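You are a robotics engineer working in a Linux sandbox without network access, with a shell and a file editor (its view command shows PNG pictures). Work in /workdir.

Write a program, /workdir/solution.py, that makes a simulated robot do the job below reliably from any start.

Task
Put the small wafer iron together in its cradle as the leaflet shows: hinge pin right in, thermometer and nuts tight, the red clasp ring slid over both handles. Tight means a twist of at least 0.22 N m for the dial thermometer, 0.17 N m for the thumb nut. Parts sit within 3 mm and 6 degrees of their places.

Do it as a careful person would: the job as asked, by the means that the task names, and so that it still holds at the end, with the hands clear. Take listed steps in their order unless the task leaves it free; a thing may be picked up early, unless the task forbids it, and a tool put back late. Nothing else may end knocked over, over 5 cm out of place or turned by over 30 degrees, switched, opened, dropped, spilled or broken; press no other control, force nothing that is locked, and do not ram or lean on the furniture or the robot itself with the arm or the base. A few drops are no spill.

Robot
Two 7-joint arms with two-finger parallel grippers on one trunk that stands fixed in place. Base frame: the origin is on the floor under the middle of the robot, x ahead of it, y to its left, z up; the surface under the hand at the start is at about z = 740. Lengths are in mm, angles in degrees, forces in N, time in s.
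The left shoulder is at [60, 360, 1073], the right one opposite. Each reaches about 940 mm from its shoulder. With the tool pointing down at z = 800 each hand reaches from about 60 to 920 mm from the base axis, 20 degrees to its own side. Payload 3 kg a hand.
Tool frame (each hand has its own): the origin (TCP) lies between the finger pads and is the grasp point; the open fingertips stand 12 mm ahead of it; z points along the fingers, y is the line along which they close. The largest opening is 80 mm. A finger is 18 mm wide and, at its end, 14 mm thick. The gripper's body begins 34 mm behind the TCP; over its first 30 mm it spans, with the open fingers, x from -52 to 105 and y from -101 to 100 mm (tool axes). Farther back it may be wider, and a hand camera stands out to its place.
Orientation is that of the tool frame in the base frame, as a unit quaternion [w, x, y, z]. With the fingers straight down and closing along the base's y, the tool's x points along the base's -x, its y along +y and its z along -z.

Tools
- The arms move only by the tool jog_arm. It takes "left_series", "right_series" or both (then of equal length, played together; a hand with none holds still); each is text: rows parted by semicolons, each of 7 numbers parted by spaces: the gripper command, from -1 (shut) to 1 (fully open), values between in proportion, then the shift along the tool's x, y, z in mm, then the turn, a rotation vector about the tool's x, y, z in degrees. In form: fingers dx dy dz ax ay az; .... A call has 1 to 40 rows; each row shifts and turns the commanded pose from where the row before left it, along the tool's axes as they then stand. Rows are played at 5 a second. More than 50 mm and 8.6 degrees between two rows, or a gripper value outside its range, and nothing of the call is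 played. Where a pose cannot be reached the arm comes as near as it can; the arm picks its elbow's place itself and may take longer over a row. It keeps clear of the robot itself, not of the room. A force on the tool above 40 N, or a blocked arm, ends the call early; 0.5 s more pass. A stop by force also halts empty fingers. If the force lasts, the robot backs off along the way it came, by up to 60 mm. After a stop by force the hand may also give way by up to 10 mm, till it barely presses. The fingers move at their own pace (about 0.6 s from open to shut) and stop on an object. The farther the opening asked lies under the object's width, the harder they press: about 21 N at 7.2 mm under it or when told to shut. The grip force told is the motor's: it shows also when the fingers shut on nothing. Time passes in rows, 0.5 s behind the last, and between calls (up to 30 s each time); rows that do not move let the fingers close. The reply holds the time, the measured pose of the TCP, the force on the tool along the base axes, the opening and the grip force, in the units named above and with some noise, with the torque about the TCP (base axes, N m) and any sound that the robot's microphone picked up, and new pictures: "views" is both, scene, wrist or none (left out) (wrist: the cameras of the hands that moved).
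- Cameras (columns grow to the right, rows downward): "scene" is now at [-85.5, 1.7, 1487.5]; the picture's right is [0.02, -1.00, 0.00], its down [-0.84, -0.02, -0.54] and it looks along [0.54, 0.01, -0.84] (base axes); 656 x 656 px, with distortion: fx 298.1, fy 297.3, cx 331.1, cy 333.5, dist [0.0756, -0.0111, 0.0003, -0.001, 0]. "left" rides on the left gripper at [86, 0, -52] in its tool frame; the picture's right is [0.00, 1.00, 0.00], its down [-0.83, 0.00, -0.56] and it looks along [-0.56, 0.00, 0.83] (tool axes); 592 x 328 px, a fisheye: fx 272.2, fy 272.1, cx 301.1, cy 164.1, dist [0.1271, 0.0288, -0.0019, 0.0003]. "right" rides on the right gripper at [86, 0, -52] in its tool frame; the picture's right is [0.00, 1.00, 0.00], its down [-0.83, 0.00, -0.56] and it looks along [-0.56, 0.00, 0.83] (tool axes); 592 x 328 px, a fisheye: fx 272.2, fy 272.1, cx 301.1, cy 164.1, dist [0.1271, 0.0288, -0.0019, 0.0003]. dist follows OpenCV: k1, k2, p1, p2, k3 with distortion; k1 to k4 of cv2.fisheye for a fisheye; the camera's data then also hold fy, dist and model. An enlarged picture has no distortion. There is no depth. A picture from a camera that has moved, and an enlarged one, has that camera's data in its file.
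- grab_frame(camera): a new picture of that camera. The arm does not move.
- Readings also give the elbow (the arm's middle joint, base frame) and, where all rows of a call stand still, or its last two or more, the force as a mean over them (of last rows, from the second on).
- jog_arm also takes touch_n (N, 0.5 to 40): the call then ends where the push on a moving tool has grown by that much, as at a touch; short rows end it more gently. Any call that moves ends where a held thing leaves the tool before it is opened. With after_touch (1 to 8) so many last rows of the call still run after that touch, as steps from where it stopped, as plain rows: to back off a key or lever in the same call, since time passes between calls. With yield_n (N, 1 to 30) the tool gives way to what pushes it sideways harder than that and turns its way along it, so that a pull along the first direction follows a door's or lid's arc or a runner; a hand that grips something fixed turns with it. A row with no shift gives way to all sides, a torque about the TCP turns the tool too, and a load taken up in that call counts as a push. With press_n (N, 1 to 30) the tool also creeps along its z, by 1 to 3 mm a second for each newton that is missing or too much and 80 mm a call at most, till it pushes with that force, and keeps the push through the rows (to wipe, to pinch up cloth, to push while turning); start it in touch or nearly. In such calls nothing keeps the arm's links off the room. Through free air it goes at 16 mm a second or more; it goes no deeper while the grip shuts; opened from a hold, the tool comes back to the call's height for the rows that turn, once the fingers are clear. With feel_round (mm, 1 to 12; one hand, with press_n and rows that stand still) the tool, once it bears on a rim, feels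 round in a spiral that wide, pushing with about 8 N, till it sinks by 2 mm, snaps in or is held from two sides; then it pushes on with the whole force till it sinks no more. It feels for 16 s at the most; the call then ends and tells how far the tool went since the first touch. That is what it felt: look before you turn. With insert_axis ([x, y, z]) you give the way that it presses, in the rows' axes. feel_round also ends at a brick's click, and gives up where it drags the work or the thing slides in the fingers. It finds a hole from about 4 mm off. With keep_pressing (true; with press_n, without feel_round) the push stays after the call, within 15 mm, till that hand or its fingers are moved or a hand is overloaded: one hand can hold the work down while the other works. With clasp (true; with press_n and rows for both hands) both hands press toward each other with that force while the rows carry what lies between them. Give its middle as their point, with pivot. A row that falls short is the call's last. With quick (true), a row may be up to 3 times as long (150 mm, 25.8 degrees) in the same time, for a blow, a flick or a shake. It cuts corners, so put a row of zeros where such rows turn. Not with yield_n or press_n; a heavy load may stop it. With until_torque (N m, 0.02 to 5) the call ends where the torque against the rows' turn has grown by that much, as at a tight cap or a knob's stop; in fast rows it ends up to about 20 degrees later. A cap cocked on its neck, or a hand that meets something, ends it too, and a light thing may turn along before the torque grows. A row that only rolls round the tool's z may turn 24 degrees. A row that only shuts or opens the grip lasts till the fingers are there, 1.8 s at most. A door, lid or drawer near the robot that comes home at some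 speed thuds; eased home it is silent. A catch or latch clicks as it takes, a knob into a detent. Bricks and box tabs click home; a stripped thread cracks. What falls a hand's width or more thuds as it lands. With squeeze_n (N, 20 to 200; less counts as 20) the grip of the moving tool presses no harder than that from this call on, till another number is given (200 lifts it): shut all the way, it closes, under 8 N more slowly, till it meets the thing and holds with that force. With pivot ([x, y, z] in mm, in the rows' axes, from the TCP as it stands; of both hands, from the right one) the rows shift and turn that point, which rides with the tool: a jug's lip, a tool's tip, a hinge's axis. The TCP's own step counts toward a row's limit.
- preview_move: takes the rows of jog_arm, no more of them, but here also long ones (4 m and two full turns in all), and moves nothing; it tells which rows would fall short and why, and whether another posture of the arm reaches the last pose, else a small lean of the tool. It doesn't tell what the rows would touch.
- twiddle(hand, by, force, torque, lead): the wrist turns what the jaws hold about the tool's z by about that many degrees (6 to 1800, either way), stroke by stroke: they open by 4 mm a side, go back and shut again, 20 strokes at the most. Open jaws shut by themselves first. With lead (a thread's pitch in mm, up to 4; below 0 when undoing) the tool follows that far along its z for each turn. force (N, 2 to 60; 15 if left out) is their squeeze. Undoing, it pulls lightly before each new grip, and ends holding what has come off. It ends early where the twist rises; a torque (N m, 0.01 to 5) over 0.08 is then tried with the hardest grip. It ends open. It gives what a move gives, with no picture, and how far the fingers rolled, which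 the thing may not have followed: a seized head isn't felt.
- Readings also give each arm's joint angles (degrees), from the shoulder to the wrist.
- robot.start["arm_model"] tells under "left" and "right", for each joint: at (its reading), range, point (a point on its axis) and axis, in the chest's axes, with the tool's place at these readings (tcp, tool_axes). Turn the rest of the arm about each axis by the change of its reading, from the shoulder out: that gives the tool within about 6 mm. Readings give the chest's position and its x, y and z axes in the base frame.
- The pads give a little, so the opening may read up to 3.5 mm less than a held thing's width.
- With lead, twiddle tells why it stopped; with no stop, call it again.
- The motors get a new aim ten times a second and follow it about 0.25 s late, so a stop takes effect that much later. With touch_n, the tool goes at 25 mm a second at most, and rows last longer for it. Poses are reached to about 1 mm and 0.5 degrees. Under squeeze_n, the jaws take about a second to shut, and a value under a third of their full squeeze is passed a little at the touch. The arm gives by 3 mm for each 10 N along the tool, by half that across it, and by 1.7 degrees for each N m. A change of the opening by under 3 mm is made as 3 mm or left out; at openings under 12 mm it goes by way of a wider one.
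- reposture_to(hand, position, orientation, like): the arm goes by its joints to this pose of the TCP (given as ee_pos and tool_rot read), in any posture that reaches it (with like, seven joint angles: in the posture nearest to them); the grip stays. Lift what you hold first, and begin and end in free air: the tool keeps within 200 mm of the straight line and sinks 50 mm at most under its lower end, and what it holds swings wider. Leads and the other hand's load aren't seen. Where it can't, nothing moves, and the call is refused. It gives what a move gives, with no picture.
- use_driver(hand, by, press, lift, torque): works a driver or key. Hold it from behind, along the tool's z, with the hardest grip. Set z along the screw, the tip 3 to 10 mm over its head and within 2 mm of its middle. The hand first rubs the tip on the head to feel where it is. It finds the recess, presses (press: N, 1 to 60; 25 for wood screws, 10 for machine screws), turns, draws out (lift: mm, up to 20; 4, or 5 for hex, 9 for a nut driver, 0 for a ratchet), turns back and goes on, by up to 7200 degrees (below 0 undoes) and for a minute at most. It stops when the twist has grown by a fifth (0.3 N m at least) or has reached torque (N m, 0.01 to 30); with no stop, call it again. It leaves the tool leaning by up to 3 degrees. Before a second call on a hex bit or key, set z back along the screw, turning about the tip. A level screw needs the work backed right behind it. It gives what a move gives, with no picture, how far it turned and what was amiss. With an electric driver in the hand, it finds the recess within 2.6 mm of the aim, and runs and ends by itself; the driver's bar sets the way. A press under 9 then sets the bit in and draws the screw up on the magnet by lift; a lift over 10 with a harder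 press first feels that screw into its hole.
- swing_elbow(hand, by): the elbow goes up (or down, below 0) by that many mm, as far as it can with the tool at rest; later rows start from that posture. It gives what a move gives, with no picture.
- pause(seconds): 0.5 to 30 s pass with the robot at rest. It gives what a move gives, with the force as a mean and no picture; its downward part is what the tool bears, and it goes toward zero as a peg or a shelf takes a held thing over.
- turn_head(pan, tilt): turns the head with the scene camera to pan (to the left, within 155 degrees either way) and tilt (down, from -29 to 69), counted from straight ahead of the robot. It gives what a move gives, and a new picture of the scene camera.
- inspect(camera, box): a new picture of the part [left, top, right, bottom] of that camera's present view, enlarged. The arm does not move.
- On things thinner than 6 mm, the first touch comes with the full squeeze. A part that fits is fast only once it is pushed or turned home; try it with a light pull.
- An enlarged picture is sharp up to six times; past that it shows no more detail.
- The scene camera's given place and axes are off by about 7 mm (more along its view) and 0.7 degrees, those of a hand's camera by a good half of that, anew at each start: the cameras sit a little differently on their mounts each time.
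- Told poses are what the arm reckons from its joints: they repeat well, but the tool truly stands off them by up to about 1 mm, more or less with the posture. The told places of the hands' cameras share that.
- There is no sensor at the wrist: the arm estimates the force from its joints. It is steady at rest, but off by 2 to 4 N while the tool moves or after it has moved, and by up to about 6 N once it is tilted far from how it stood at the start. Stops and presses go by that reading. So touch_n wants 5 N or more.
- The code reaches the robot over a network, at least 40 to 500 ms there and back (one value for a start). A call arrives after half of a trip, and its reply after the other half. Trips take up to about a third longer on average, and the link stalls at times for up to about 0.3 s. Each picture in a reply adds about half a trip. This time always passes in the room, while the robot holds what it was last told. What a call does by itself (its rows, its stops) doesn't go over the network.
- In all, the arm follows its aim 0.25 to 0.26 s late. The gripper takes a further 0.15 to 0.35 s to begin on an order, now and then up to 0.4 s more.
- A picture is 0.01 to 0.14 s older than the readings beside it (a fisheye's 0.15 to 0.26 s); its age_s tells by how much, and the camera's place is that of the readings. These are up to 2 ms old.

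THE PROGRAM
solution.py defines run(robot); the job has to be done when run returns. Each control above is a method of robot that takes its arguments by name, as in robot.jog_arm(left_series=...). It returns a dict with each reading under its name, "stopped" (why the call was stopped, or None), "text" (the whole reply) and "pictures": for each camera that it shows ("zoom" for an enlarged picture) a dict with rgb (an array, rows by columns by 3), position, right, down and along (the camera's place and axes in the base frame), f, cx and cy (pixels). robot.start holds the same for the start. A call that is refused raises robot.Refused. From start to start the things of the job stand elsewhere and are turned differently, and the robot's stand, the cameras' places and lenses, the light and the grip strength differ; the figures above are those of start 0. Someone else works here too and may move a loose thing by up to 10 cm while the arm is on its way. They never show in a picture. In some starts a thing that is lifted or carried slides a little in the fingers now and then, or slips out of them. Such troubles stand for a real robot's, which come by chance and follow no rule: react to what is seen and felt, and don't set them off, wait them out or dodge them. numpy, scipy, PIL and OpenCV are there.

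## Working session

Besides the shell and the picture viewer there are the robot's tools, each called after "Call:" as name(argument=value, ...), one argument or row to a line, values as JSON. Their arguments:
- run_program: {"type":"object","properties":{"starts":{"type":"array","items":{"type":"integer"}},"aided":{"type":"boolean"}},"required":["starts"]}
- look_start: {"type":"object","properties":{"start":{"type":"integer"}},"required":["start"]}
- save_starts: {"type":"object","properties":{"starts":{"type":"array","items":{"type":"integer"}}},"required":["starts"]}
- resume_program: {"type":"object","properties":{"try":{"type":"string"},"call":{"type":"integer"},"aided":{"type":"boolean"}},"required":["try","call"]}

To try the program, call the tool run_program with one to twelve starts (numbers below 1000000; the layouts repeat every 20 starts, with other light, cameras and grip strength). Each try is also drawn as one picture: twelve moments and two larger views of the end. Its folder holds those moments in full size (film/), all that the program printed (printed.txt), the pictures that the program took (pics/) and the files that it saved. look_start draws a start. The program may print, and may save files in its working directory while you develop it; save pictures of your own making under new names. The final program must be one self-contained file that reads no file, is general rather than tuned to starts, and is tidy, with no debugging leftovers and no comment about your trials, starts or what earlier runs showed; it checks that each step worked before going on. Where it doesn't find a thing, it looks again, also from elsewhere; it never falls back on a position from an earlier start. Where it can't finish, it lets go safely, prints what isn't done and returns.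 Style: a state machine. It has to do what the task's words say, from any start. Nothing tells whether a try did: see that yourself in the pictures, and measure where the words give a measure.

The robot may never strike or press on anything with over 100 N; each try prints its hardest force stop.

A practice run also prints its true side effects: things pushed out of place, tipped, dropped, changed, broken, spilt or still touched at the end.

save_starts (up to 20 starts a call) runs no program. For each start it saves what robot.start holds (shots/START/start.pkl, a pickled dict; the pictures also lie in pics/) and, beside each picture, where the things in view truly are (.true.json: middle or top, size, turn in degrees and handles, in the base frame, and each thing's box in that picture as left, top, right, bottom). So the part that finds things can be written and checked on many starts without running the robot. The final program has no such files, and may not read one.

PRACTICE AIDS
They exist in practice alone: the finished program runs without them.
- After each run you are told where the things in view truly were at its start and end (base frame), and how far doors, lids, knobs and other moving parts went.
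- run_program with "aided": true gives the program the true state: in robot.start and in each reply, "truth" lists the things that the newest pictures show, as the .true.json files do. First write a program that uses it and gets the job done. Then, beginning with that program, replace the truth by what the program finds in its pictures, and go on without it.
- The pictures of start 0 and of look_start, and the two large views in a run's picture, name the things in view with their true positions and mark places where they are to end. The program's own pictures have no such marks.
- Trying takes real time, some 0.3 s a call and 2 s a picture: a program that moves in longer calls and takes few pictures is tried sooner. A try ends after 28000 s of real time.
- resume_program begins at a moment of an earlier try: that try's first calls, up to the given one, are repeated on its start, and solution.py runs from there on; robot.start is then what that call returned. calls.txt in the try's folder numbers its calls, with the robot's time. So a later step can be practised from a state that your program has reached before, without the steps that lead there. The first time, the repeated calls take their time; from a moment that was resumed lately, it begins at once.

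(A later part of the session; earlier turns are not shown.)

```bash
cd /workdir; cat src/60_plans.py src/70_bench.py
```

```text
# ---------------------------------------------------------------- holds, steps and room for the hand

FINGERTIP = 12.6
APPROACH = pose((0, 0, -45))
Plan = collections.namedtuple('Plan', 'price arm hold take opening put')


def hand_boxes(width, opening):
    """Boxes (lowest and highest corner) that the gripper fills while it closes from opening to width."""
    half = [((-9.5, width / 2, -8), (9.5, opening / 2 + 14.5, FINGERTIP - 1)),
            ((-11, width / 2, -40), (11, opening / 2 + 24, -8))]
    mirrored = [((x0, -y1, z0), (x1, -y0, z1)) for (x0, y0, z0), (x1, y1, z1) in half]
    return np.array(half + mirrored + [((-35, -104, -110), (35, 104, -32)), ((-55, -60, -110), (108, 60, -42)),
                                       ((-65, -65, -300), (65, 65, -100))], float)


def near(cloud, point, distance=370):
    return cloud[norm(cloud - point, axis=1) < distance]


def clearance(tool, boxes, cloud):
    """How far the boxes, riding on the tool, are from the table top and the points of the cloud, up to 25 mm."""
    gap = min(25, tool[2, 3] + (boxes * tool[2, :3]).min(1).sum(1).min() - TABLE)
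    points = tool[:3, :3].T @ (cloud - tool[:3, 3]).T
    for axis, (low, high) in enumerate(zip(boxes.min((0, 1)) - gap, boxes.max((0, 1)) + gap)):
        points = points[:, (points[axis] > low) & (points[axis] < high)]
    outside = np.maximum(np.maximum(boxes[:, 0, :, None] - points, points - boxes[:, 1, :, None]), 0)
    return min(gap, np.sqrt((outside ** 2).sum(1).min(initial=np.inf)))


class Hold:
    """A way to take a part by two sides that lie width apart, with the tool's pose in the part's frame."""

    def __init__(self, price, width, tool):
        self.price, self.width, self.tool = price, width, tool


def holds(width, pad, depths, leans, turns=((0, 180, 0),), shifts=((0, 0, 0),)):
    """Holds in which the pads meet the part at pad, and the fingertips go on past it by a depth."""
    ways = [Hold(abs(lean) / 15 + (depths[0] - depth) / 1.5 + norm(shift) / 10, width,
                 pose(np.add(pad, shift), turn) @ pose(turn=(0, lean, 0)) @ pose((0, 0, depth - FINGERTIP)))
            for depth, lean, turn, shift in itertools.product(depths, leans, turns, shifts)]
    return sorted(ways, key=lambda hold: hold.price)


SLANT = 180 / np.sqrt(2)
LEANS = (0, -15, 15, -30, 30, 45)
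ALL_LEANS = LEANS + (-45, 60, -60, 75, 90)
HOLDS = {
    LOWER: holds(16, (252, 0, 7), [3], (-15, -30), [(180, 0, 0)]),
    PLATE: holds(22, (0, 0, 23), [9], [0], [(SLANT, SLANT, 0), (-SLANT, SLANT, 0)]),
    PIN: holds(15.5, (0, 0, 5.5), [5.5, 3.5, 1.5], (0, -15, 15, 30, 45), [(SLANT, 0, -SLANT)]),
    COVER: holds(32, (0, 0, 15.5), [5.5, 3], (0, -15, 15)) + holds(32, (0, 0, 17.5), [4.5], (-30, 30, 45)),
    DIAL: holds(43, (0, 0, 18), [7, 4], LEANS),
    SPACER: holds(16.8, (0, 0, 5), [3.3, 1.5, 0, -1.5, -3], ALL_LEANS)
    + holds(10, (0, 0, 5), [3, 0], [0], [(90, 0, 0)])
    + holds(16.8, (0, 0, 5), [3.3, 0], [0], shifts=[(5, 0, 0), (-5, 0, 0)]),
    GRIP: holds(30, (0, 0, 7), [5, 3, 1], LEANS, shifts=[(x, 0, 0) for x in (0, -18, 18, -36, 36)]),
    NUT: holds(22.5, (0, 0, 6), [3.5, 1.5, 0, -1.5], ALL_LEANS) + holds(12, (0, 0, 6), [4, 0], [0], [(90, 0, 0)]),
    RING: holds(23.6, (0, 0, 0), [5, 2.5, 0.5], ALL_LEANS, [(0, -90, 0)],
                [(x, 0, z) for x in (0, 4) for z in (0, -4, 4)])
    + holds(13.3, (0, 0, 0), [4, 0], ALL_LEANS, [(90, 0, 0)])
    + holds(26.6, (0, 0, 0), [4, 1], ALL_LEANS, [np.full(3, -120 / np.sqrt(3))]),
}


class Step:
    """One step of the leaflet. The part comes along entry, from run_up mm away, to its seat, which is given in
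    the frame of its base. With a torque it is screwed on over the last mm, the thread, of 1 mm pitch."""

    def __init__(self, part, base, seat, run_up, entry=(0, 0, -1), push=7.0, thread=0.0, torque=None):
        self.part, self.base, self.seat = part, base, seat
        self.run_up, self.entry, self.push = run_up, np.array(entry, float), push
        self.thread, self.torque = thread, torque
        self.slides = entry[2] == 0     # nothing but friction keeps it in its seat
        self.tight = not torque         # as far as the hand can feel, it needs no more pushing or screwing
        self.turns = 0.0                # how far it has been screwed
        self.done = False
        self.shaken = False             # it is done, but may have slid since


def leaflet_steps():
    return [Step(PLATE, LOWER, pose((0, 0, 10.7)), 28, push=10),
            Step(PIN, LOWER, frame(HINGE - (0, 41, 0), UP, (0, 1, 0)), 60, entry=(0, 1, 0), push=14),
            Step(COVER, PLATE, pose((0, 0, 12.5)), 42),
            Step(DIAL, PLATE, pose((0, 0, 34.9)), 20, thread=4.0, torque=0.22),
            *[Step(SPACER, PLATE, pose((x, 0, 12.3)), 47) for x in STUDS],
            Step(GRIP, PLATE, pose((np.mean(STUDS), 0, 22.3)), 37),
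            *[Step(NUT, PLATE, pose((x, 0, 36.3)), 23, thread=6.6, torque=0.17) for x in STUDS],
            Step(RING, PLATE, frame((242.3, 0, 2.2), UP, (1, 0, 0)), 40, entry=(-1, 0, 0), push=15)]


class Site:
    """A pose at which a part is to be taken or let go of, among the points of a cloud that the hand keeps clear
    of. The hand comes and goes along its own axis, and with the part also from the shift come_from."""

    def __init__(self, part, T, cloud, come_from=(0, 0, 0)):
        self.part, self.pose, self.come_from = part, T, come_from
        self.cloud = near(cloud, part.middle(T))
        self.stance = functools.cache(self.stance)

    def stance(self, arm, hold, spare):
        """The price and tool pose of the best way to have that hold with spare mm of opening, or None."""
        boxes = hand_boxes(hold.width, hold.width + spare)
        options = [(arm.unease(tool), tool) for tool in self.pose @ np.array(self.part.twins) @ hold.tool
                   if tool[2, 2] < -0.45 and all(map(arm.reaches, (tool, raised(tool, 50), tool @ APPROACH)))]
        best = None
        for price, tool in sorted(options, key=lambda option: option[0]):
            if best and best[0] <= price:
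                break
            gap = clearance(tool, boxes, self.cloud)
            if gap > 1.8:
                price += max(0, 2.8 - gap) * 2 + max(0, 8 - clearance(raised(tool, 5), boxes, self.cloud)) / 2
                ways = [tool @ APPROACH, tool @ pose(APPROACH[:3, 3] / 2), shifted(tool, self.come_from)]
                if (best is None or price < best[0]) and all(clearance(way, boxes, self.cloud) > 1.8 for way in ways):
                    best = price, tool
        return best

    def price(self, arms):
        """The price of the best way to take the part here; infinite if there is none."""
        best = np.inf
        for hold, arm in itertools.product(HOLDS[self.part], arms):
            if hold.price < best - 0.5 and (found := self.stance(arm, hold, 7)):
                best = min(best, hold.price + found[0])
        return best


def plan_move(arm, start, goal):
    """The best plan to take the part at one site and let go of it at another; None if there is none."""
    best = None
    for hold in HOLDS[start.part]:
        if (best is None or hold.price < best.price) and start.stance(arm, hold, 7):
            put = goal.stance(arm, hold, 6)
            for spare, extra in ((14, 0), (7, 1.5)) if put else ():
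                take = start.stance(arm, hold, spare)
                if take and (best is None or hold.price + extra + take[0] + put[0] < best.price):
                    best = Plan(hold.price + extra + take[0] + put[0], arm, hold, take[1], hold.width + spare, put[1])
    return best


def way_out(load, cloud):
    """The level shift that brings the points of a load out from under whatever overhangs them."""
    tree = KDTree(cloud[cloud[:, 2] > load[:, 2].min() + 2])

    def gap(start, end):
        return min(tree.query(load + shift, distance_upper_bound=9)[0].min() for shift in np.linspace(start, end, 25))

    least = min(5, gap(0 * UP, 0 * UP) - 0.7)
    shifts = [distance * heading(a) for distance in (10, 20, 35, 50, 75) for a in range(0, 360, 30)]
    return next((shift for shift in [0 * UP] + shifts
                 if gap(shift, shift + 75 * UP) > least and gap(0 * UP, shift) > least), 0 * UP)


def routes(arm, goal, boxes, cloud):
    """Different ways to goal, each as its corners: up, across with room to spare, and down."""
    levels = (0, 785, 800, 830, 860, 890, 930, 1000, 1060)
    stretches = [arm.stretch(arm.aim), arm.stretch(goal)]
    least, most = min(190, *stretches) - 3, max(702, *stretches) + 3
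    given = set()
    for margin, pull, level, turn_early in itertools.product((12, 4), (0, -70, 70, -140, 140), levels, (False, True)):
        kind = pull, level > 900, turn_early
        if kind in given:
            continue
        first, last = (raised(T, max(0, level - T[2, 3])) for T in (arm.aim, goal))
        corners = [first]
        if pull:
            corners.append(shifted(first, (pull, 0, 0)))
        if turn_early:
            corners.append(placed(last, corners[-1][:3, 3]))
        if pull:
            corners.append(shifted(last, (pull, 0, 0)))
        corners.append(last)
        poses = [first] + [T for a, b in zip(corners, corners[1:]) for T in arm.way(a, b, 20, 5)]
        if (all(least < arm.stretch(T) < most for T in poses)
                and all(clearance(T, boxes, cloud) > margin for T in poses)):
            given.add(kind)
            yield corners + [goal]


# ---------------------------------------------------------------- what is known of the table

Thing = collections.namedtuple('Thing', 'part pose trust')
FLAT = [6, 6, 0, 0, 0, 10]
COLUMNS = np.concatenate([circle(95, z, 40) + (60, y, 0) for y in (-360, 360) for z in range(740, 1100, 15)])


class Bench:
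    """Where the iron, the leaflet and the loose things are, and which steps are done."""

    def __init__(self, iron, leaflet):
        self.steps = leaflet_steps()
        self.centred = {LOWER: iron, PLATE: iron @ self.steps[0].seat}
        self.bases = dict(self.centred)     # the two halves, which move about within their play
        self.leaflet = leaflet
        self.things = []
        self.square = False     # the handles have been lined up, and not been shaken since

    def seat(self, step):
        return self.bases[step.base] @ step.seat

    def entry(self, step):
        return self.bases[step.base][:3, :3] @ step.entry

    def next_step(self):
        return next((step for step in self.steps if step.shaken or not step.done), None)

    def assembled(self, before=None):
        """The parts of the iron with their poses: as it stands, or as it will before a step."""
        steps = self.steps[:self.steps.index(before)] if before else [step for step in self.steps if step.done]
        return [(LOWER, self.bases[LOWER])] + [(step.part, self.bases.get(step.part, self.seat(step)))
                                               for step in steps]

    def group(self, base):
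        """The edges of a half of the iron and of what is fixed on it, in that half's frame."""
        return base.edges + sum((step.part.edges.at(step.seat) for step in self.steps
                                 if step.done and step.base is base is PLATE), base.solid)

    def solids(self, but=None):
        return sum(part.solid.at(T) for part, T in self.assembled() + [(LEAFLET, self.leaflet)] if part is not but)

    def wanted(self, part):
        return 1 if part is BOARD else sum(step.part is part and not step.done for step in self.steps)

    def loose(self, part):
        return [thing for thing in self.things if thing.part is part]

    def missing(self):
        return [step.part for step in self.steps if len(self.loose(step.part)) < self.wanted(step.part)]

    def forget(self, thing):
        self.things = [other for other in self.things if other is not thing]

    def cloud(self, without=None, before=None):
        """Points on all that a hand has to keep clear of: now, or before a step."""
        gone = {step.part for step in self.steps[:self.steps.index(before)]} - {before.part} if before else ()
        others = [thing[:2] for thing in self.things if thing is not without and thing.part not in gone]
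        return np.concatenate([COLUMNS] + [apply(T, part.cloud) for part, T in
                                           self.assembled(before) + [(LEAFLET, self.leaflet)] + others])

    def site(self, thing):
        return Site(thing.part, thing.pose, self.cloud(thing))

    def hemmed_in(self, arms):
        """The later steps, each with its part, whose part will be much harder to take when its turn comes."""
        for step in self.steps[self.steps.index(self.next_step()) + 1:]:
            grown = np.concatenate([apply(shifted(T, (margin, 0, 0)), part.cloud) for margin in (-10, 10)
                                    for part, T in self.assembled(step) + [(LEAFLET, self.leaflet)]])
            for thing in self.loose(step.part):
                later = Site(thing.part, thing.pose, grown).price(arms)
                if later > 3 and later > self.site(thing).price(arms) + 2.5:
                    yield step, thing

    def level_at(self, point):
        on_board = any((abs(apply(inv(board.pose), point)[:2]) < BOARD.high[:2]).all() for board in self.loose(BOARD))
        return TABLE + BOARD_HEIGHT * on_board

    def free_spots(self, thing):
        """Places on the table in front of the iron with room for the thing, the nearest to it first."""
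        tree = KDTree(self.cloud(without=thing)[:, :2])
        spots = [np.r_[self.bases[LOWER][:2, 3] + shift, TABLE]
                 for shift in itertools.product((-120, -160, -200), range(-500, 340, 30))]
        return sorted((spot for spot in spots if tree.query(spot[:2])[0] > thing.part.radius + 32),
                      key=lambda spot: abs(spot[1]) + norm(spot - thing.pose[:3, 3]) / 2)

    def take_stock(self, view, hand=()):
        """Notes the loose things that the view shows, large ones first. hand are hulls that block it."""
        margin = 2.5 * view.scale_at(view.on_level(view.centre, TABLE)) + 1
        standing = [hull for part, T in self.assembled() + [(LEAFLET, self.leaflet)] for hull in part.hulls(T)]
        unknown = view.covered(standing + list(hand), margin)
        if hand:
            self.things = [thing._replace(trust=max(0.21, thing.trust * (1 - 0.7 * view.shows(*thing[:2], unknown))))
                           for thing in self.things]
        for part in (BOARD, PLATE, COVER, GRIP, PIN, DIAL, RING, NUT, SPACER):
            level_at = self.level_at if part is not BOARD else lambda _: TABLE
            for score, T in spot(part, view, unknown, level_at) if self.wanted(part) else ():
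                if score > 0.4 and -720 < (T - self.bases[LOWER])[1, 3] < 480:
                    T, match = refine(part, [view], T, FLAT, 3 + part.radius / 15)
                    self.note(Thing(part, T, score * match * view.shows(part, T)))
            if part is not BOARD:
                unknown |= view.covered([hull for thing in self.loose(part) if thing.trust > 0.25
                                         for hull in part.hulls(thing.pose)], margin)

    def note(self, thing):
        """Keeps the most trusted sightings, as many of a kind as are still wanted."""
        part, kept = thing.part, []
        for other in sorted(self.loose(part) + [thing], key=lambda other: -other.trust):
            if other.trust > 0.2 and all(norm(part.middle(other.pose) - part.middle(better.pose)) > 1.5 * part.radius
                                         for better in kept):
                kept.append(other)
        self.things = [other for other in self.things if other.part is not part] + kept[:self.wanted(part)]
```

```bash
cd /workdir; sed -n 1,330p src/80_job.py
```

```text
# ---------------------------------------------------------------- the state machine

PATIENCE = 9    # setbacks in one step before the job is given up


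def fingers(tool, width):
    """The two fingers as shapes."""
    return [box(-10, 10, y0, y1, -45, FINGERTIP + 0.5, 20).at(tool)
            for y0, y1 in ((width / 2 - 0.5, width / 2 + 22), (-width / 2 - 22, -width / 2 + 0.5))]


PALM = box(-35, 27, -104, 104, -110, -36.5, 100)


def steadied(part, T):
    """The same pose without the noise of a fit: a part that nearly rests flat does so exactly, and a
    round one has its x axis as high as it can be."""
    middle = part.middle(T)
    for rest in part.rests:
        down = min((twin[:3, :3] @ rest[2, :3] for twin in part.twins), key=lambda up: -up @ T[2, :3])
        if part is not PIN and angle_between(down, T[2, :3]) < 4:
            T = pose(turn=np.degrees(np.cross(T[:3, :3] @ down, UP))) @ T
    if part.round:
        T = frame(T[:3, 3], UP if abs(T[2, 2]) < 0.999 else (1, 0, 0), T[:3, 2])
    return shifted(T, middle - part.middle(T))


class Job:
    """Each state is a method that does its share and gives the next state; None ends the job.
    A state that fails raises an exception, as a rule Trouble, which leads to the state recover."""

    def __init__(self, robot):
        self.robot = robot
        self.arms = [Arm(robot, 'left'), Arm(robot, 'right')]
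        self.head = self.bench = None
        self.arm = None         # the arm that is out over the table
        self.step = None        # the step whose part is being handled
        self.thing = None       # that part as it lay
        self.spot = None        # where it is to be set down, if it cannot go straight to its seat
        self.plan = None
        self.held = None        # its pose in the tool's frame while it is in the hand
        self.failed = None      # the state that failed last
        self.blocked = False    # whether that was for the arm alone
        self.setbacks = collections.Counter()

    # ------------------------------------------------------------ moving

    def boxes(self):
        """What the working hand fills, with its load."""
        boxes = hand_boxes(self.arm.width, max(self.arm.width, self.arm.opening))
        if self.held is None:
            return boxes
        load = apply(self.held, self.step.part.cloud)
        return np.concatenate([boxes, [(load.min(0), load.max(0))]])

    def travel(self, goal, *onward):
        """Takes the working hand to goal, by a way from which the arm can go on through the poses onward."""
        arm, boxes, cloud = self.arm, self.boxes(), self.bench.cloud()
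        if min(clearance(T, boxes, COLUMNS) for T in (arm.aim, goal)) < 12:    # the arm itself keeps off them
            cloud = cloud[cloud[:, 0] > COLUMNS[:, 0].max()]
        for route in routes(arm, goal, boxes, cloud):
            if arm.can_follow(*route, *onward):
                return arm.move(*route) if self.held is None else arm.move(*route, step=25, turn=6)
        raise Blocked(arm, goal, 'there is no free way')

    def use(self, arm):
        """Makes room for arm by sending the other one home. One that is cramped goes there too, to unwind."""
        out = self.arm
        if out is not None and (out is not arm or out.is_cramped()):
            try:
                self.travel(out.home)
            except Blocked:
                out.move(above(out.aim, out.home))
            if out.is_cramped():
                out.unwind()
        self.arm = arm

    def nearest_arm(self, point):
        return min(self.arms, key=lambda arm: norm(point - arm.shoulder))

    def short_of_seat(self, distance):
        """The tool pose with which the held part is that far from its seat."""
        return shifted(self.bench.seat(self.step) @ inv(self.held), -distance * self.bench.entry(self.step))

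    def way_to_go(self, T):
        """How far the step's part at T is short of its seat, and how far off the line that leads there."""
        part, entry = self.step.part, self.bench.entry(self.step)
        miss = part.middle(self.bench.seat(self.step)) - part.middle(T)
        return miss @ entry, norm(np.cross(miss, entry))

    def is_at_seat(self, T):
        short, aside = self.way_to_go(T)
        return -5 < short < self.step.run_up and aside < 12

    def is_entering(self, T):
        """Tells whether the step's part at T is on its pin or in its hole, and so is to be pushed on."""
        step, (short, aside) = self.step, self.way_to_go(T)
        return step.part is not PLATE and short < step.run_up - 8 and aside < (6 if short < step.thread + 3 else 2)

    def is_home(self, T):
        step = self.step
        short, aside = self.way_to_go(T)
        allowed = 1.2 if step.shaken else 2.0 if step.slides else 2.8
        turned = norm(rotation_of(inv(self.bench.seat(step)) @ T))
        return step.tight and short < allowed and aside < (5 if step.part is PLATE else 3.2) and turned < 5

    def release(self):
        self.arm.set_opening(max(self.arm.width, self.plan.hold.width + 6))
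        self.held = None
        self.arm.move(self.arm.aim @ APPROACH, step=10)

    # ------------------------------------------------------------ planning

    def best_plan(self, arms, start, goal):
        plans = filter(None, (plan_move(arm, start, goal) for arm in arms))
        return min(plans, key=lambda plan: plan.price + 2 * (plan.arm is not self.arm), default=None)

    def plan_to_seat(self, T):
        """A plan for the part at T. One that is screwed on needs an arm that can stand right over its seat."""
        bench, step = self.bench, self.step
        seat, cloud = bench.seat(step), bench.cloud(self.thing, before=step)
        arms = [arm for arm in self.arms if not step.torque or arm.stretch(seat @ HOLDS[step.part][0].tool) < 698]
        return self.best_plan(arms, Site(step.part, T, cloud),
                              Site(step.part, seat, cloud, -step.run_up * bench.entry(step)))

    def detours(self):
        """Ways to bring the thing to a free place on the table first, each with its price all the way to the seat,
        the pose there and the plan. A small part may be set down aslant, to drop flat."""
        part, start, cloud = self.step.part, self.bench.site(self.thing), self.bench.cloud(self.thing)
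        places, options = self.bench.free_spots(self.thing)[:12:3], []
        for tried, (place, rest, yaw) in enumerate(itertools.product(places, part.rests, (0, 180, 90, -90))):
            turn, sides = pose(turn=(0, 0, yaw)), np.ptp(apply(rest, part.cloud), axis=0)
            safe = 0.42 * np.degrees(np.arctan2(sides, sides[2]))
            for slant in [(0, 0, 0), (0, safe[0], 0), (safe[1], 0, 0)][:3 if part.radius < 20 else 1]:
                spot = part.lying(turn @ pose(turn=slant) @ rest, place)
                plan = self.best_plan(self.arms, start, Site(part, spot, cloud))
                if plan:
                    onward = self.plan_to_seat(part.lying(turn @ rest, place))
                    options.append((plan.price + norm(slant) / 12 + (onward.price if onward else 30), spot, plan))
                    break
            if any(price < 9 + tried / 2 for price, _, _ in options):
                break
        return options

    def plan_errand(self):
        """Decides how the thing is taken, and whether it goes straight to its seat."""
        direct = self.plan_to_seat(self.thing.pose) if self.step is self.bench.next_step() else None
        options = [(direct.price - 2, None, direct)] if direct else []
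        if direct is None or direct.price > 7:
            options += self.detours()
        if not options:
            raise Trouble(f'no hand can take the {self.step.part.name}')
        _, self.spot, self.plan = min(options, key=lambda option: option[0])

    # ------------------------------------------------------------ looking

    def hand(self, tool=None):
        """The working hand and its load, which hide what lies behind them."""
        tool = self.arm.tcp if tool is None else tool
        load = [] if self.held is None else [self.step.part.solid.at(tool @ self.held)]
        return sum(fingers(tool, self.arm.width) + [PALM.at(tool)] + load).unseen()

    def look_from(self, point, distance, turn, span, target=None, unlike=None):
        """A view of point from about that distance and that turn off the straight way, if there is room for
        one. It is to show the target points past the iron, and to differ from the view unlike."""
        arm, solids, options = self.arm, self.bench.solids(), []
        ahead = bearing(point - arm.shoulder) / 2
        postures = ((30, 0), (42, 0), (15, 0), (42, -15), (30, -15), (42, -30), (30, 20))
        for aside, farther, posture in itertools.product((0, -25, 25, -50, 50, -80, 80), (0, 50), postures):
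            tool = viewpoint(point, distance + farther, ahead + turn + aside, *posture)
            eye = apply(tool, MOUNT[:3, 3])
            if arm.reaches(tool) and (unlike is None or angle_between(eye - point, unlike.eye - point) > 24):
                hidden = 0 if target is None else solids.hides(target, eye).mean()
                price = abs(aside) / 200 + farther / 1000 + postures.index(posture) / 200
                options.append((price + hidden + arm.mishaps_near(tool), tool))
        cloud = near(self.bench.cloud(), point, 450)
        for _, tool in sorted(options, key=lambda option: option[0]):
            if clearance(tool, hand_boxes(0, 80), cloud) > 20:
                self.travel(tool)
                return arm.look(point, span)
        return None

    def look_round(self, point, turn=0, target=None):
        """Takes stock of what lies round point."""
        view = self.look_from(point, 260, turn, 400, target)
        if view:
            self.bench.take_stock(view, [finger.points for finger in fingers(view.tool, self.arm.width)])

    def sight(self, base, view, point, screens):
        """Finds just where a half of the iron is near point: both have play. Tells whether it was found."""
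        bench = self.bench
        group, screens = bench.group(base), screens + bench.solids(but=base)
        T, match = track(Part(base.name, [(group, 'black')]), view, bench.centred[base], bench.bases[base], screens)
        if match > 0.4:
            mark = Part(base.name, [(group.around(apply(inv(T), point), self.step.part.radius + 32), 'black')])
            fine, fit = refine(mark, [view], T, [0.7, 0.7, 0.1, 0, 0, 0], 1.2, screens)
            bench.bases[base] = frame((fine if fit > 0.4 else T)[:3, 3], T[:3, 0], UP)
        return match > 0.4

    def gauge(self):
        """Finds how the part sits in the fingers now. Gives how far it has slid."""
        arm, part = self.arm, self.step.part
        view = arm.look(part.middle(arm.tcp @ self.held), min(400, 40 + 2.4 * part.radius))
        fits = []
        for sag, tip, reach in itertools.product(range(-6, 13, 3), (0, -8, 8), (1.9, 4)):
            held = inv(arm.tcp) @ raised(arm.tcp @ pose(turn=(0, tip, 0)) @ self.held, -sag)
            twist, match = adjust(part, [view], lambda x, _: inv(arm.mount) @ nudged(held, x),
                                  [0.7, 0.5, 1.5, 0.5, 4, 1], reach, sum(fingers(inv(held), arm.width)).unseen())
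            fits.append((match - 0.02 * np.hypot(sag / 3, tip / 8), nudged(held, twist)))
        match, held = max(fits, key=lambda fit: fit[0])
        if match < 0.35 or arm.width < self.plan.hold.width - 5:
            raise Trouble(f'the {part.name} has slipped in the fingers')
        before, self.held = self.held, held
        return norm(apply(held, part.cloud) - apply(before, part.cloud), axis=1).max()

    def lookout(self):
        """A pose before the seat from which the camera sees the most of it past the held part."""
        bench, step = self.bench, self.step
        hover, base = self.short_of_seat(step.run_up), bench.bases[step.base]
        mark = bench.group(step.base).at(base).around(step.part.middle(bench.seat(step)), step.part.radius + 20)
        past = apply(self.held, step.part.cloud)[:, 0].max()
        cloud, solids, options = bench.cloud(), bench.solids(but=step.base), [(0, hover)]
        for rise, back in itertools.product((0, 12, 35), (0, 0.5 * past, past, past + 20, past + 50, past + 80)):
            tool = raised(hover, rise) @ pose((-back, 0, 0))
            way = np.linspace(tool, above(hover, tool), 5)
            if self.arm.reaches(tool) and all(clearance(T, self.boxes(), cloud) > 5 for T in way):
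                shown = (mark + solids + self.hand(tool)).visible(apply(tool, MOUNT[:3, 3]))
                _, down, depth = apply(inv(tool @ MOUNT), mark.points[shown]).T
                options.append((np.sum(abs(down) < 0.6 * depth) * (1 - (rise + back) / 400), tool))
        return max(options, key=lambda option: option[0])[1]

    def views_of_seat(self):
        """Views of the step's seat: from where the hand is, if that is near, and then from other sides."""
        part, seat = self.step.part, self.bench.seat(self.step)
        point, span = part.middle(seat), min(400, 60 + 2.4 * part.radius)
        if norm(self.arm.tcp[:3, 3] - point) < 130:
            yield self.arm.look(point, span)
        yield from filter(None, (self.look_from(point, 150 + part.radius, turn, span, apply(seat, part.cloud[::12]))
                                 for turn in (-60, 60, 0)))

    def locate(self, view):
        """The step's part on its way into the seat, and how well that fits the view."""
        bench, step = self.bench, self.step
        part, seat = step.part, bench.seat(step)
        if not self.sight(step.base, view, part.middle(seat), self.hand() + part.solid.at(seat)):
            return seat, 0.0
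        seat, entry, screens = bench.seat(step), bench.entry(step), self.hand() + bench.solids(but=part)
        spread = [2, 2, 1.5, 1, 1, 1.5] if part is PLATE else np.r_[0.7 + 1.3 * abs(entry), 1.5, 1.5, 1.5]
        fits = [refine(part, [view], shifted(seat, -short * entry), spread, reach, screens)
                for short in np.arange(0, min(step.run_up - 8, 25), 3) for reach in (1.9, 3)]
        return max([(seat, 0.0)] + [fit for fit in fits if self.way_to_go(fit[0])[0] > -2.2],
                   key=lambda fit: fit[1] - 0.005 * self.way_to_go(fit[0])[0])

    # ------------------------------------------------------------ states: getting to know the table

    def find_iron(self):
        self.arm = None
        for arm in self.arms:
            arm.opening = 80.0
            arm.move(arm.home)
        self.head = Head(self.robot)
        for aside in (0, 300, -300):
            view = self.head.look((620, aside, 780), 1300)
            nothing = view.covered([], 0)
            for score, guess in spot(LOWER, view, nothing, lambda _: TABLE + CRADLE_HEIGHT)[:3]:
                guess = placed(guess, (*guess[:2, 3], TABLE + CRADLE_HEIGHT))
                closer = self.head.look(LOWER.middle(guess), 560)
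                iron, match = max((refine(LOWER, [closer], shifted(guess, (x, 0, 0)), [20, 20, 10, 0, 0, 10], 25)
                                   for x in (0, 30, -30)), key=lambda fit: fit[1])
                if score > 0.4 and match > 0.6:
                    iron = placed(iron, closer.on_level(closer.project(iron[:3, 3]), guess[2, 3]))
                    behind = [pose((iron[0, 3] + 150, iron[1, 3] - 60, TABLE), (0, 0, a)) for a in range(-24, 25, 4)]
                    guess = likeness(LEAFLET, view, nothing, behind, 200)[1]
                    self.bench = Bench(iron, refine(LEAFLET, [view], guess, [30, 30, 0, 0, 0, 6], 25)[0])
                    return self.calibrate
        raise Trouble('the iron is not in sight')

    def calibrate(self):
        """Each hand views the lower half from several sides to learn how its camera sits; then the head does."""
        bench = self.bench
        seen = iron = bench.bases[LOWER]
        for arm in self.arms:
            self.use(arm)
            end = -75 if arm.sign * seen[1, 0] < 0 else 235
            sights = [(70, 300, 0, 460), (0, 220, 65, 260), (0, 220, -65, 260), (end, 160, 40, 130),
                      (end, 160, -40, 130)]
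            views = [self.look_from(apply(iron, (x, 0, 10)), distance, turn + wrap(130 * self.setbacks[None]) / 6, span)
                     for x, distance, turn, span in sights]
            arm.mount, arm.focus, iron, match = fit_camera([view for view in views if view], iron)
            if match < 0.55:
                raise Trouble(f'the {arm.side} camera does not agree with the iron')
        self.use(None)
        self.head.align(seen, iron)
        self.bench = Bench(frame(iron[:3, 3], iron[:3, 0], UP), shifted(bench.leaflet, (iron - seen)[:3, 3]))
        return self.survey

    def survey(self):
        """Finds the loose things anew: with the head, and with the hands where the head misses some."""
        bench = self.bench
        self.use(None)
        bench.things = []
        centre = bench.bases[LOWER][:3, 3]
        for aside in (-90, -420, 240):
            bench.take_stock(self.head.look(centre + (-70, aside, -20), 620))
        turn = (0, 60, -60)[self.setbacks[self.step] % 3]
        for ahead, aside in [(70, -170), (70, 130), *itertools.product((-200, 0, 130), (-420, -200, 0, 220))]:
            if not bench.missing():
                break
            point = centre + (ahead, aside, -20)
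            self.use(self.nearest_arm(point))
            self.look_round(point, turn, point[None])
        return self.choose

    # ------------------------------------------------------------ states: one part

    def choose(self):
        """Picks what to do next."""
        bench = self.bench
        self.step = bench.next_step()
        if self.step is None:
            return self.finish
        if self.step.shaken:
            return self.review
        if self.step.part is RING and not bench.square:
            return self.line_up
        if not bench.loose(self.step.part):
            raise Trouble(f'the {self.step.part.name} is not in sight')
        self.thing = max(bench.loose(self.step.part), key=lambda thing: thing.trust)
```

```bash
cd /workdir; sed -n 331,620p src/80_job.py
```

```text
        self.step, self.thing = next((errand for errand in bench.hemmed_in(self.arms) if self.setbacks[errand[0]] < 3),
                                     (self.step, self.thing))
        plan = self.plan_to_seat(self.thing.pose)
        self.use(plan.arm if plan and plan.price < 8 else self.nearest_arm(self.thing.pose[:3, 3]))
        return self.measure

    def measure(self):
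        """Finds the part among its neighbours, and then from two sides just how it lies."""
        part, bench = self.step.part, self.bench
        was = part.middle(self.thing.pose)
        self.look_round(was, 0, apply(self.thing.pose, part.cloud[::12]))
        self.thing = max(bench.loose(part), key=lambda thing: thing.trust - norm(part.middle(thing.pose) - was) / 400)
        point, target = part.middle(self.thing.pose), apply(self.thing.pose, part.cloud[::12])
        distance, span = 150 + part.radius, 50 + 2.4 * part.radius
        first = self.look_from(point, distance, -35, span, target)
        views = [view for view in (first, self.look_from(point, distance, 35, span, target, first)) if view]
        T, match = examine(part, views, self.thing.pose, bench.solids())
        bench.forget(self.thing)
        if match < 0.35:
            raise Trouble(f'the {part.name} is not where it was')
        T = steadied(part, T)
        level = min((TABLE, TABLE + BOARD_HEIGHT), key=lambda level: abs(level - part.foot(T)))
        self.thing = Thing(part, raised(T, max(0, level - part.foot(T))), 1.0)
        bench.note(self.thing)
        self.plan_errand()
        same_arm = self.plan.arm is self.arm
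        self.use(self.plan.arm)
        return self.grasp if same_arm else self.measure

    def grasp(self):
        """Takes a last look from close by, takes the part and lifts it clear."""
        arm, part, plan, bench, T = self.arm, self.step.part, self.plan, self.bench, self.thing.pose
        arm.opening = plan.opening
        self.travel(plan.take @ APPROACH, plan.take, raised(plan.take, 25))
        view, screens = arm.look(part.middle(T), 40 + 2.4 * part.radius), self.hand() + bench.solids()
        if len((screens + part.edges.at(T)).visible(view.eye)) > 0.3 * len(part.edges.at(T).visible(view.eye)):
            T, match = refine(part, [view], T, [2, 2, 0.2, 0, 0, 0 if part.round else 1], 4, screens)
            if match < 0.4:
                raise Trouble(f'the {part.name} has been moved')
        take = T @ inv(self.thing.pose) @ plan.take
        arm.move(take @ APPROACH, take @ pose((0, 0, -32)))
        if arm.feel(take, 8, 2.5) > 2:
            raise Trouble(f'something is in the way of the {part.name}')
        arm.set_opening(0)
        if abs(arm.width - plan.hold.width + 0.5) > 3:
            raise Trouble(f'the fingers missed the {part.name}')
        bench.forget(self.thing)
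        goal = bench.seat(self.step) if self.spot is None else self.spot
        centred = shifted(inv(take) @ T, apply(inv(arm.tcp), take[:3, 3]) * (1, 0, 1))
        self.held = min((centred @ twin for twin in part.twins),
                        key=lambda held: norm(rotation_of(inv(goal) @ plan.put @ held)))
        if self.is_entering(T):
            for place in bench.free_spots(self.thing)[:1]:
                self.plan = plan._replace(take=part.lying(T, place) @ inv(T) @ take)
            return self.push
        shift = way_out(apply(T, part.cloud), bench.cloud())
        self.plan = plan._replace(take=shifted(take, shift))
        arm.move(raised(take, 2), raised(self.plan.take, 2), raised(self.plan.take, 25), step=6)
        return self.carry if self.spot is None else self.set_down

    def set_down(self):
        """Lays the part on the table: at the spot chosen for it, or else where the plan has it come from."""
        arm, part = self.arm, self.step.part
        tool = self.plan.take if self.spot is None else self.spot @ inv(self.held)
        self.travel(raised(tool, 25), tool)
        arm.feel(raised(tool, -3), 6)
        self.bench.note(Thing(part, arm.tcp @ self.held, 1.0))
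        self.release()
        self.setbacks[self.step] += 1
        return self.choose if self.setbacks[self.step] < PATIENCE else self.finish

    def carry(self):
        """Brings the part before its seat and looks just where both are. A part that has slid gets a second look."""
        arm, step, bench = self.arm, self.step, self.bench
        self.travel(self.lookout(), self.short_of_seat(step.run_up), self.short_of_seat(0))
        slid = self.gauge()
        point = step.part.middle(bench.seat(step))
        if not self.sight(step.base, arm.look(point, min(300, 90 + 2 * step.part.radius)), point, self.hand()):
            raise Trouble(f'the seat of the {step.part.name} is not in sight')
        hover = self.short_of_seat(step.run_up)
        arm.move(above(hover, arm.aim), hover, step=12)
        if slid > 2.5:
            self.gauge()
        arm.move(self.short_of_seat(step.run_up - 3), step=12)
        arm.settle(self.short_of_seat(step.run_up - 3), bench.entry(step))
        return self.push

    def push(self):
        """Feels the part home, or down to its thread. Where it catches on a rim, it is pushed more firmly, and
        then the hand feels round for the way in."""
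        arm, step = self.arm, self.step
        entry = self.bench.entry(step)
        for force, spiral in ((step.push, 0), (20, 0), (step.push, 2.5))[:3 - (step.part is PIN)]:
            if spiral:
                arm.play([arm.aim] * 5, press_n=12, feel_round=spiral, insert_axis=(entry @ arm.aim[:3, :3]).tolist())
            arm.feel(shifted(arm.aim, (self.way_to_go(arm.aim @ self.held)[0] + 10) * entry), force)
            short, aside = self.way_to_go(arm.tcp @ self.held)
            if short < step.thread + 3.5 and aside < 7:
                break
        else:
            raise Trouble(f'the {step.part.name} stuck {short:.0f} mm short')
        for other in self.bench.steps:
            if other.done and other.slides and (step.torque or step.slides):
                other.shaken, other.tight = True, not step.torque   # screwing walks it out by more than shows
        if step.torque:
            return self.tighten
        self.release()
        return self.check

    def tighten(self):
        """Screws the part down with the hand on its axis, until the wrist feels more than the twist asked for.
        Where the fingers slip before that, it is tried with less to spare."""
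        arm, step, hold = self.arm, self.step, HOLDS[self.step.part][0]
        T = arm.tcp @ self.held
        short = self.way_to_go(T)[0]
        turns = max(short, step.thread - step.turns - 0.5, 0)
        height = turns - short + hold.tool[2, 3] - step.part.centre[2]
        centred = hand_pose(step.part.middle(T) + height * UP, yaw_of(arm.aim))
        self.held, self.bench.square = None, False
        if norm((centred - arm.tcp)[:3, 3]) > 1.2 or angle_between(arm.tcp[:3, 2], -UP) > 1.5:
            arm.set_opening(hold.width + 8)
            arm.move(centred, step=4, turn=3)
        turns += 2
        for spare in (1.3, 1.15, 1.03):
            stopped = None
            while turns > 0.1 and not stopped:
                rolled, stopped = arm.screw(turns, spare * step.torque)
                turns -= max(rolled, 0.2)
                step.turns += rolled
            if stopped:
                step.tight = 'twist' in stopped
                break
            turns = 0.2
        self.release()
        return self.check

    def review(self):
        """Goes to look at a part that may have slid out of its seat."""
        self.use(self.nearest_arm(self.bench.seat(self.step)[:3, 3]))
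        self.step.done = False
        return self.check

    def check(self):
        """Looks whether the part sits right. One that is on its way in, but not home, is taken again."""
        step, part, bench = self.step, self.step.part, self.bench
        fits = []
        for view in self.views_of_seat():
            T, match = self.locate(view)
            fits += [T] * (match > 0.5)
            if match > 0.7 or len(fits) > 1 or match > 0.5 and self.is_home(T):
                break
        felt_home = step.torque and step.tight and step.turns > step.thread - 2
        step.done, step.shaken = self.is_home(fits[-1]) if fits else bool(felt_home), False
        if step.done:
            if part is PLATE:
                bench.bases[PLATE] = frame((*fits[-1][:2, 3], bench.seat(step)[2, 3]), fits[-1][:3, 0], UP)
            return self.choose
        if not fits:
            step.turns = 0.0
            raise Trouble(f'the {part.name} is not in its place')
        self.setbacks[step] += 0.5
        self.thing, self.spot, step.tight = Thing(part, steadied(part, fits[-1]), 1.0), None, not step.torque
        plan = self.plan_to_seat(self.thing.pose)
        if plan is None or self.setbacks[step] > PATIENCE:
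            raise Trouble(f'the {part.name} does not go home')
        self.use(plan.arm)
        self.plan = plan._replace(put=plan.take)
        return self.grasp

    def line_up(self):
        """Pinches the ends of the handles, so that one lies over the other and the ring can pass."""
        bench = self.bench
        cloud = bench.cloud()
        cloud = cloud[norm(cloud - apply(bench.bases[LOWER], (256, 0, 12)), axis=1) > 26]
        site = Site(LOWER, bench.bases[LOWER], cloud)
        options = [(site.stance(arm, hold, 30), arm, hold) for arm in self.arms for hold in HOLDS[LOWER]]
        options = [(found[0] + hold.price, arm, hold) for found, arm, hold in options if found]
        if not options:
            raise Trouble('no hand can reach the ends of the handles')
        price, arm, hold = min(options, key=lambda option: option[0])
        self.use(arm)
        self.plan, arm.opening = Plan(price, arm, hold, None, 46, None), 46
        self.travel(bench.bases[LOWER] @ hold.tool @ APPROACH, bench.bases[LOWER] @ hold.tool)
        tips = self.sight_tips()
        pinch = bench.bases[LOWER] @ hold.tool
        arm.move(pinch @ APPROACH)
        if arm.feel(pinch, 8, 2.5) > 2:
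            raise Trouble('something is in the way at the ends of the handles')
        arm.set_opening(0)
        lined_up = abs(arm.width - hold.width) < 2.5
        self.release()
        if not lined_up or self.sight_tips() > max(2.5, tips / 2):
            raise Trouble('the handles do not line up')
        bench.square = True
        return self.choose

    def sight_tips(self):
        """How far the end of one handle is off to the side of the other."""
        bases = self.bench.bases
        point = apply(bases[LOWER], (245, 0, 12))
        view = self.arm.look(point, 120)
        for base in (PLATE, LOWER):
            self.sight(base, view, point, self.hand())
        return abs(apply(inv(bases[LOWER]) @ bases[PLATE], (250, 0, 0))[1])

    # ------------------------------------------------------------ states: setbacks and the end

    def after(self, state, trouble):
        """The state that follows one that failed."""
        print(f'{state.__name__}: {trouble}')
        self.failed, self.blocked = state, isinstance(trouble, Blocked)
        self.setbacks[self.step] += 1
        if state == self.grasp:
            self.arm.mishaps.append(self.plan.take)
        if state == self.push or state == self.carry and self.blocked:
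            self.arm.mishaps.append(self.plan.put)
        if state == self.finish:
            return None
        return self.recover if self.setbacks[self.step] < PATIENCE else self.finish

    def recover(self):
        """Gets the hand clear. With the part still in it, it tries again; else it looks where the part is."""
        arm, step = self.arm, self.step
        for each in self.arms:
            each.rest()
        if self.failed in (self.find_iron, self.calibrate):
            self.use(None)
            return self.find_iron
        if self.held is not None and arm.width > self.plan.hold.width - 5:
            if self.is_at_seat(arm.tcp @ self.held):
                short = self.way_to_go(arm.tcp @ self.held)[0]
                arm.move(shifted(arm.aim, (short - step.run_up) * self.bench.entry(step)), step=4)
            self.use(arm)
            return self.carry if self.spot is None and self.setbacks[step] % 3 < 2 else self.set_down
        at_seat = (self.failed in (self.push, self.tighten)
                   or self.failed == self.grasp and self.is_at_seat(self.thing.pose))
        if self.blocked and self.failed in (self.choose, self.measure, self.grasp, self.review, self.check):
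            self.held = None
            self.use(arm)
            return self.review if at_seat or self.failed in (self.review, self.check) else self.choose
        if self.failed in (self.choose, self.survey, self.search, self.recover) or arm is None:
            self.held = None
            return self.survey
        if self.failed == self.line_up:
            self.release()
            return self.choose
        if self.held is not None:
            self.thing = Thing(step.part, arm.tcp @ self.held, 0)
        if self.failed not in (self.measure, self.check):
            self.release()
        return self.check if at_seat else self.search

    def search(self):
        """Looks for the part round the place where it was last."""
        bench, part = self.bench, self.step.part
        last = bench.seat(self.step) if self.failed == self.check else self.thing.pose
        point = np.r_[part.middle(last)[:2], TABLE]
        for turn in (0, 70, -70):
            self.look_round(point, turn)
            if part not in bench.missing():
                return self.choose
        raise Trouble(f'the {part.name} is lost')

    def finish(self):
        """Lays down what is still in the hand, takes the hands clear and tells what is not done."""
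        if self.held is not None:
            with contextlib.suppress(Trouble, self.robot.Refused):
                self.spot = None
                self.set_down()
        steps = self.bench.steps if self.bench else leaflet_steps()
        undone = [step.part.name for step in steps if not step.done]
        print('Not done: ' + ', '.join(undone) if undone else 'The wafer iron is put together.')
        self.use(None)
        return None


def run(robot):
    job = Job(robot)
    state = job.find_iron
    while state:
        try:
            state = state()
        except Exception as trouble:    # whatever it is, the hands have to end up safe
            state = job.after(state, trouble)
```

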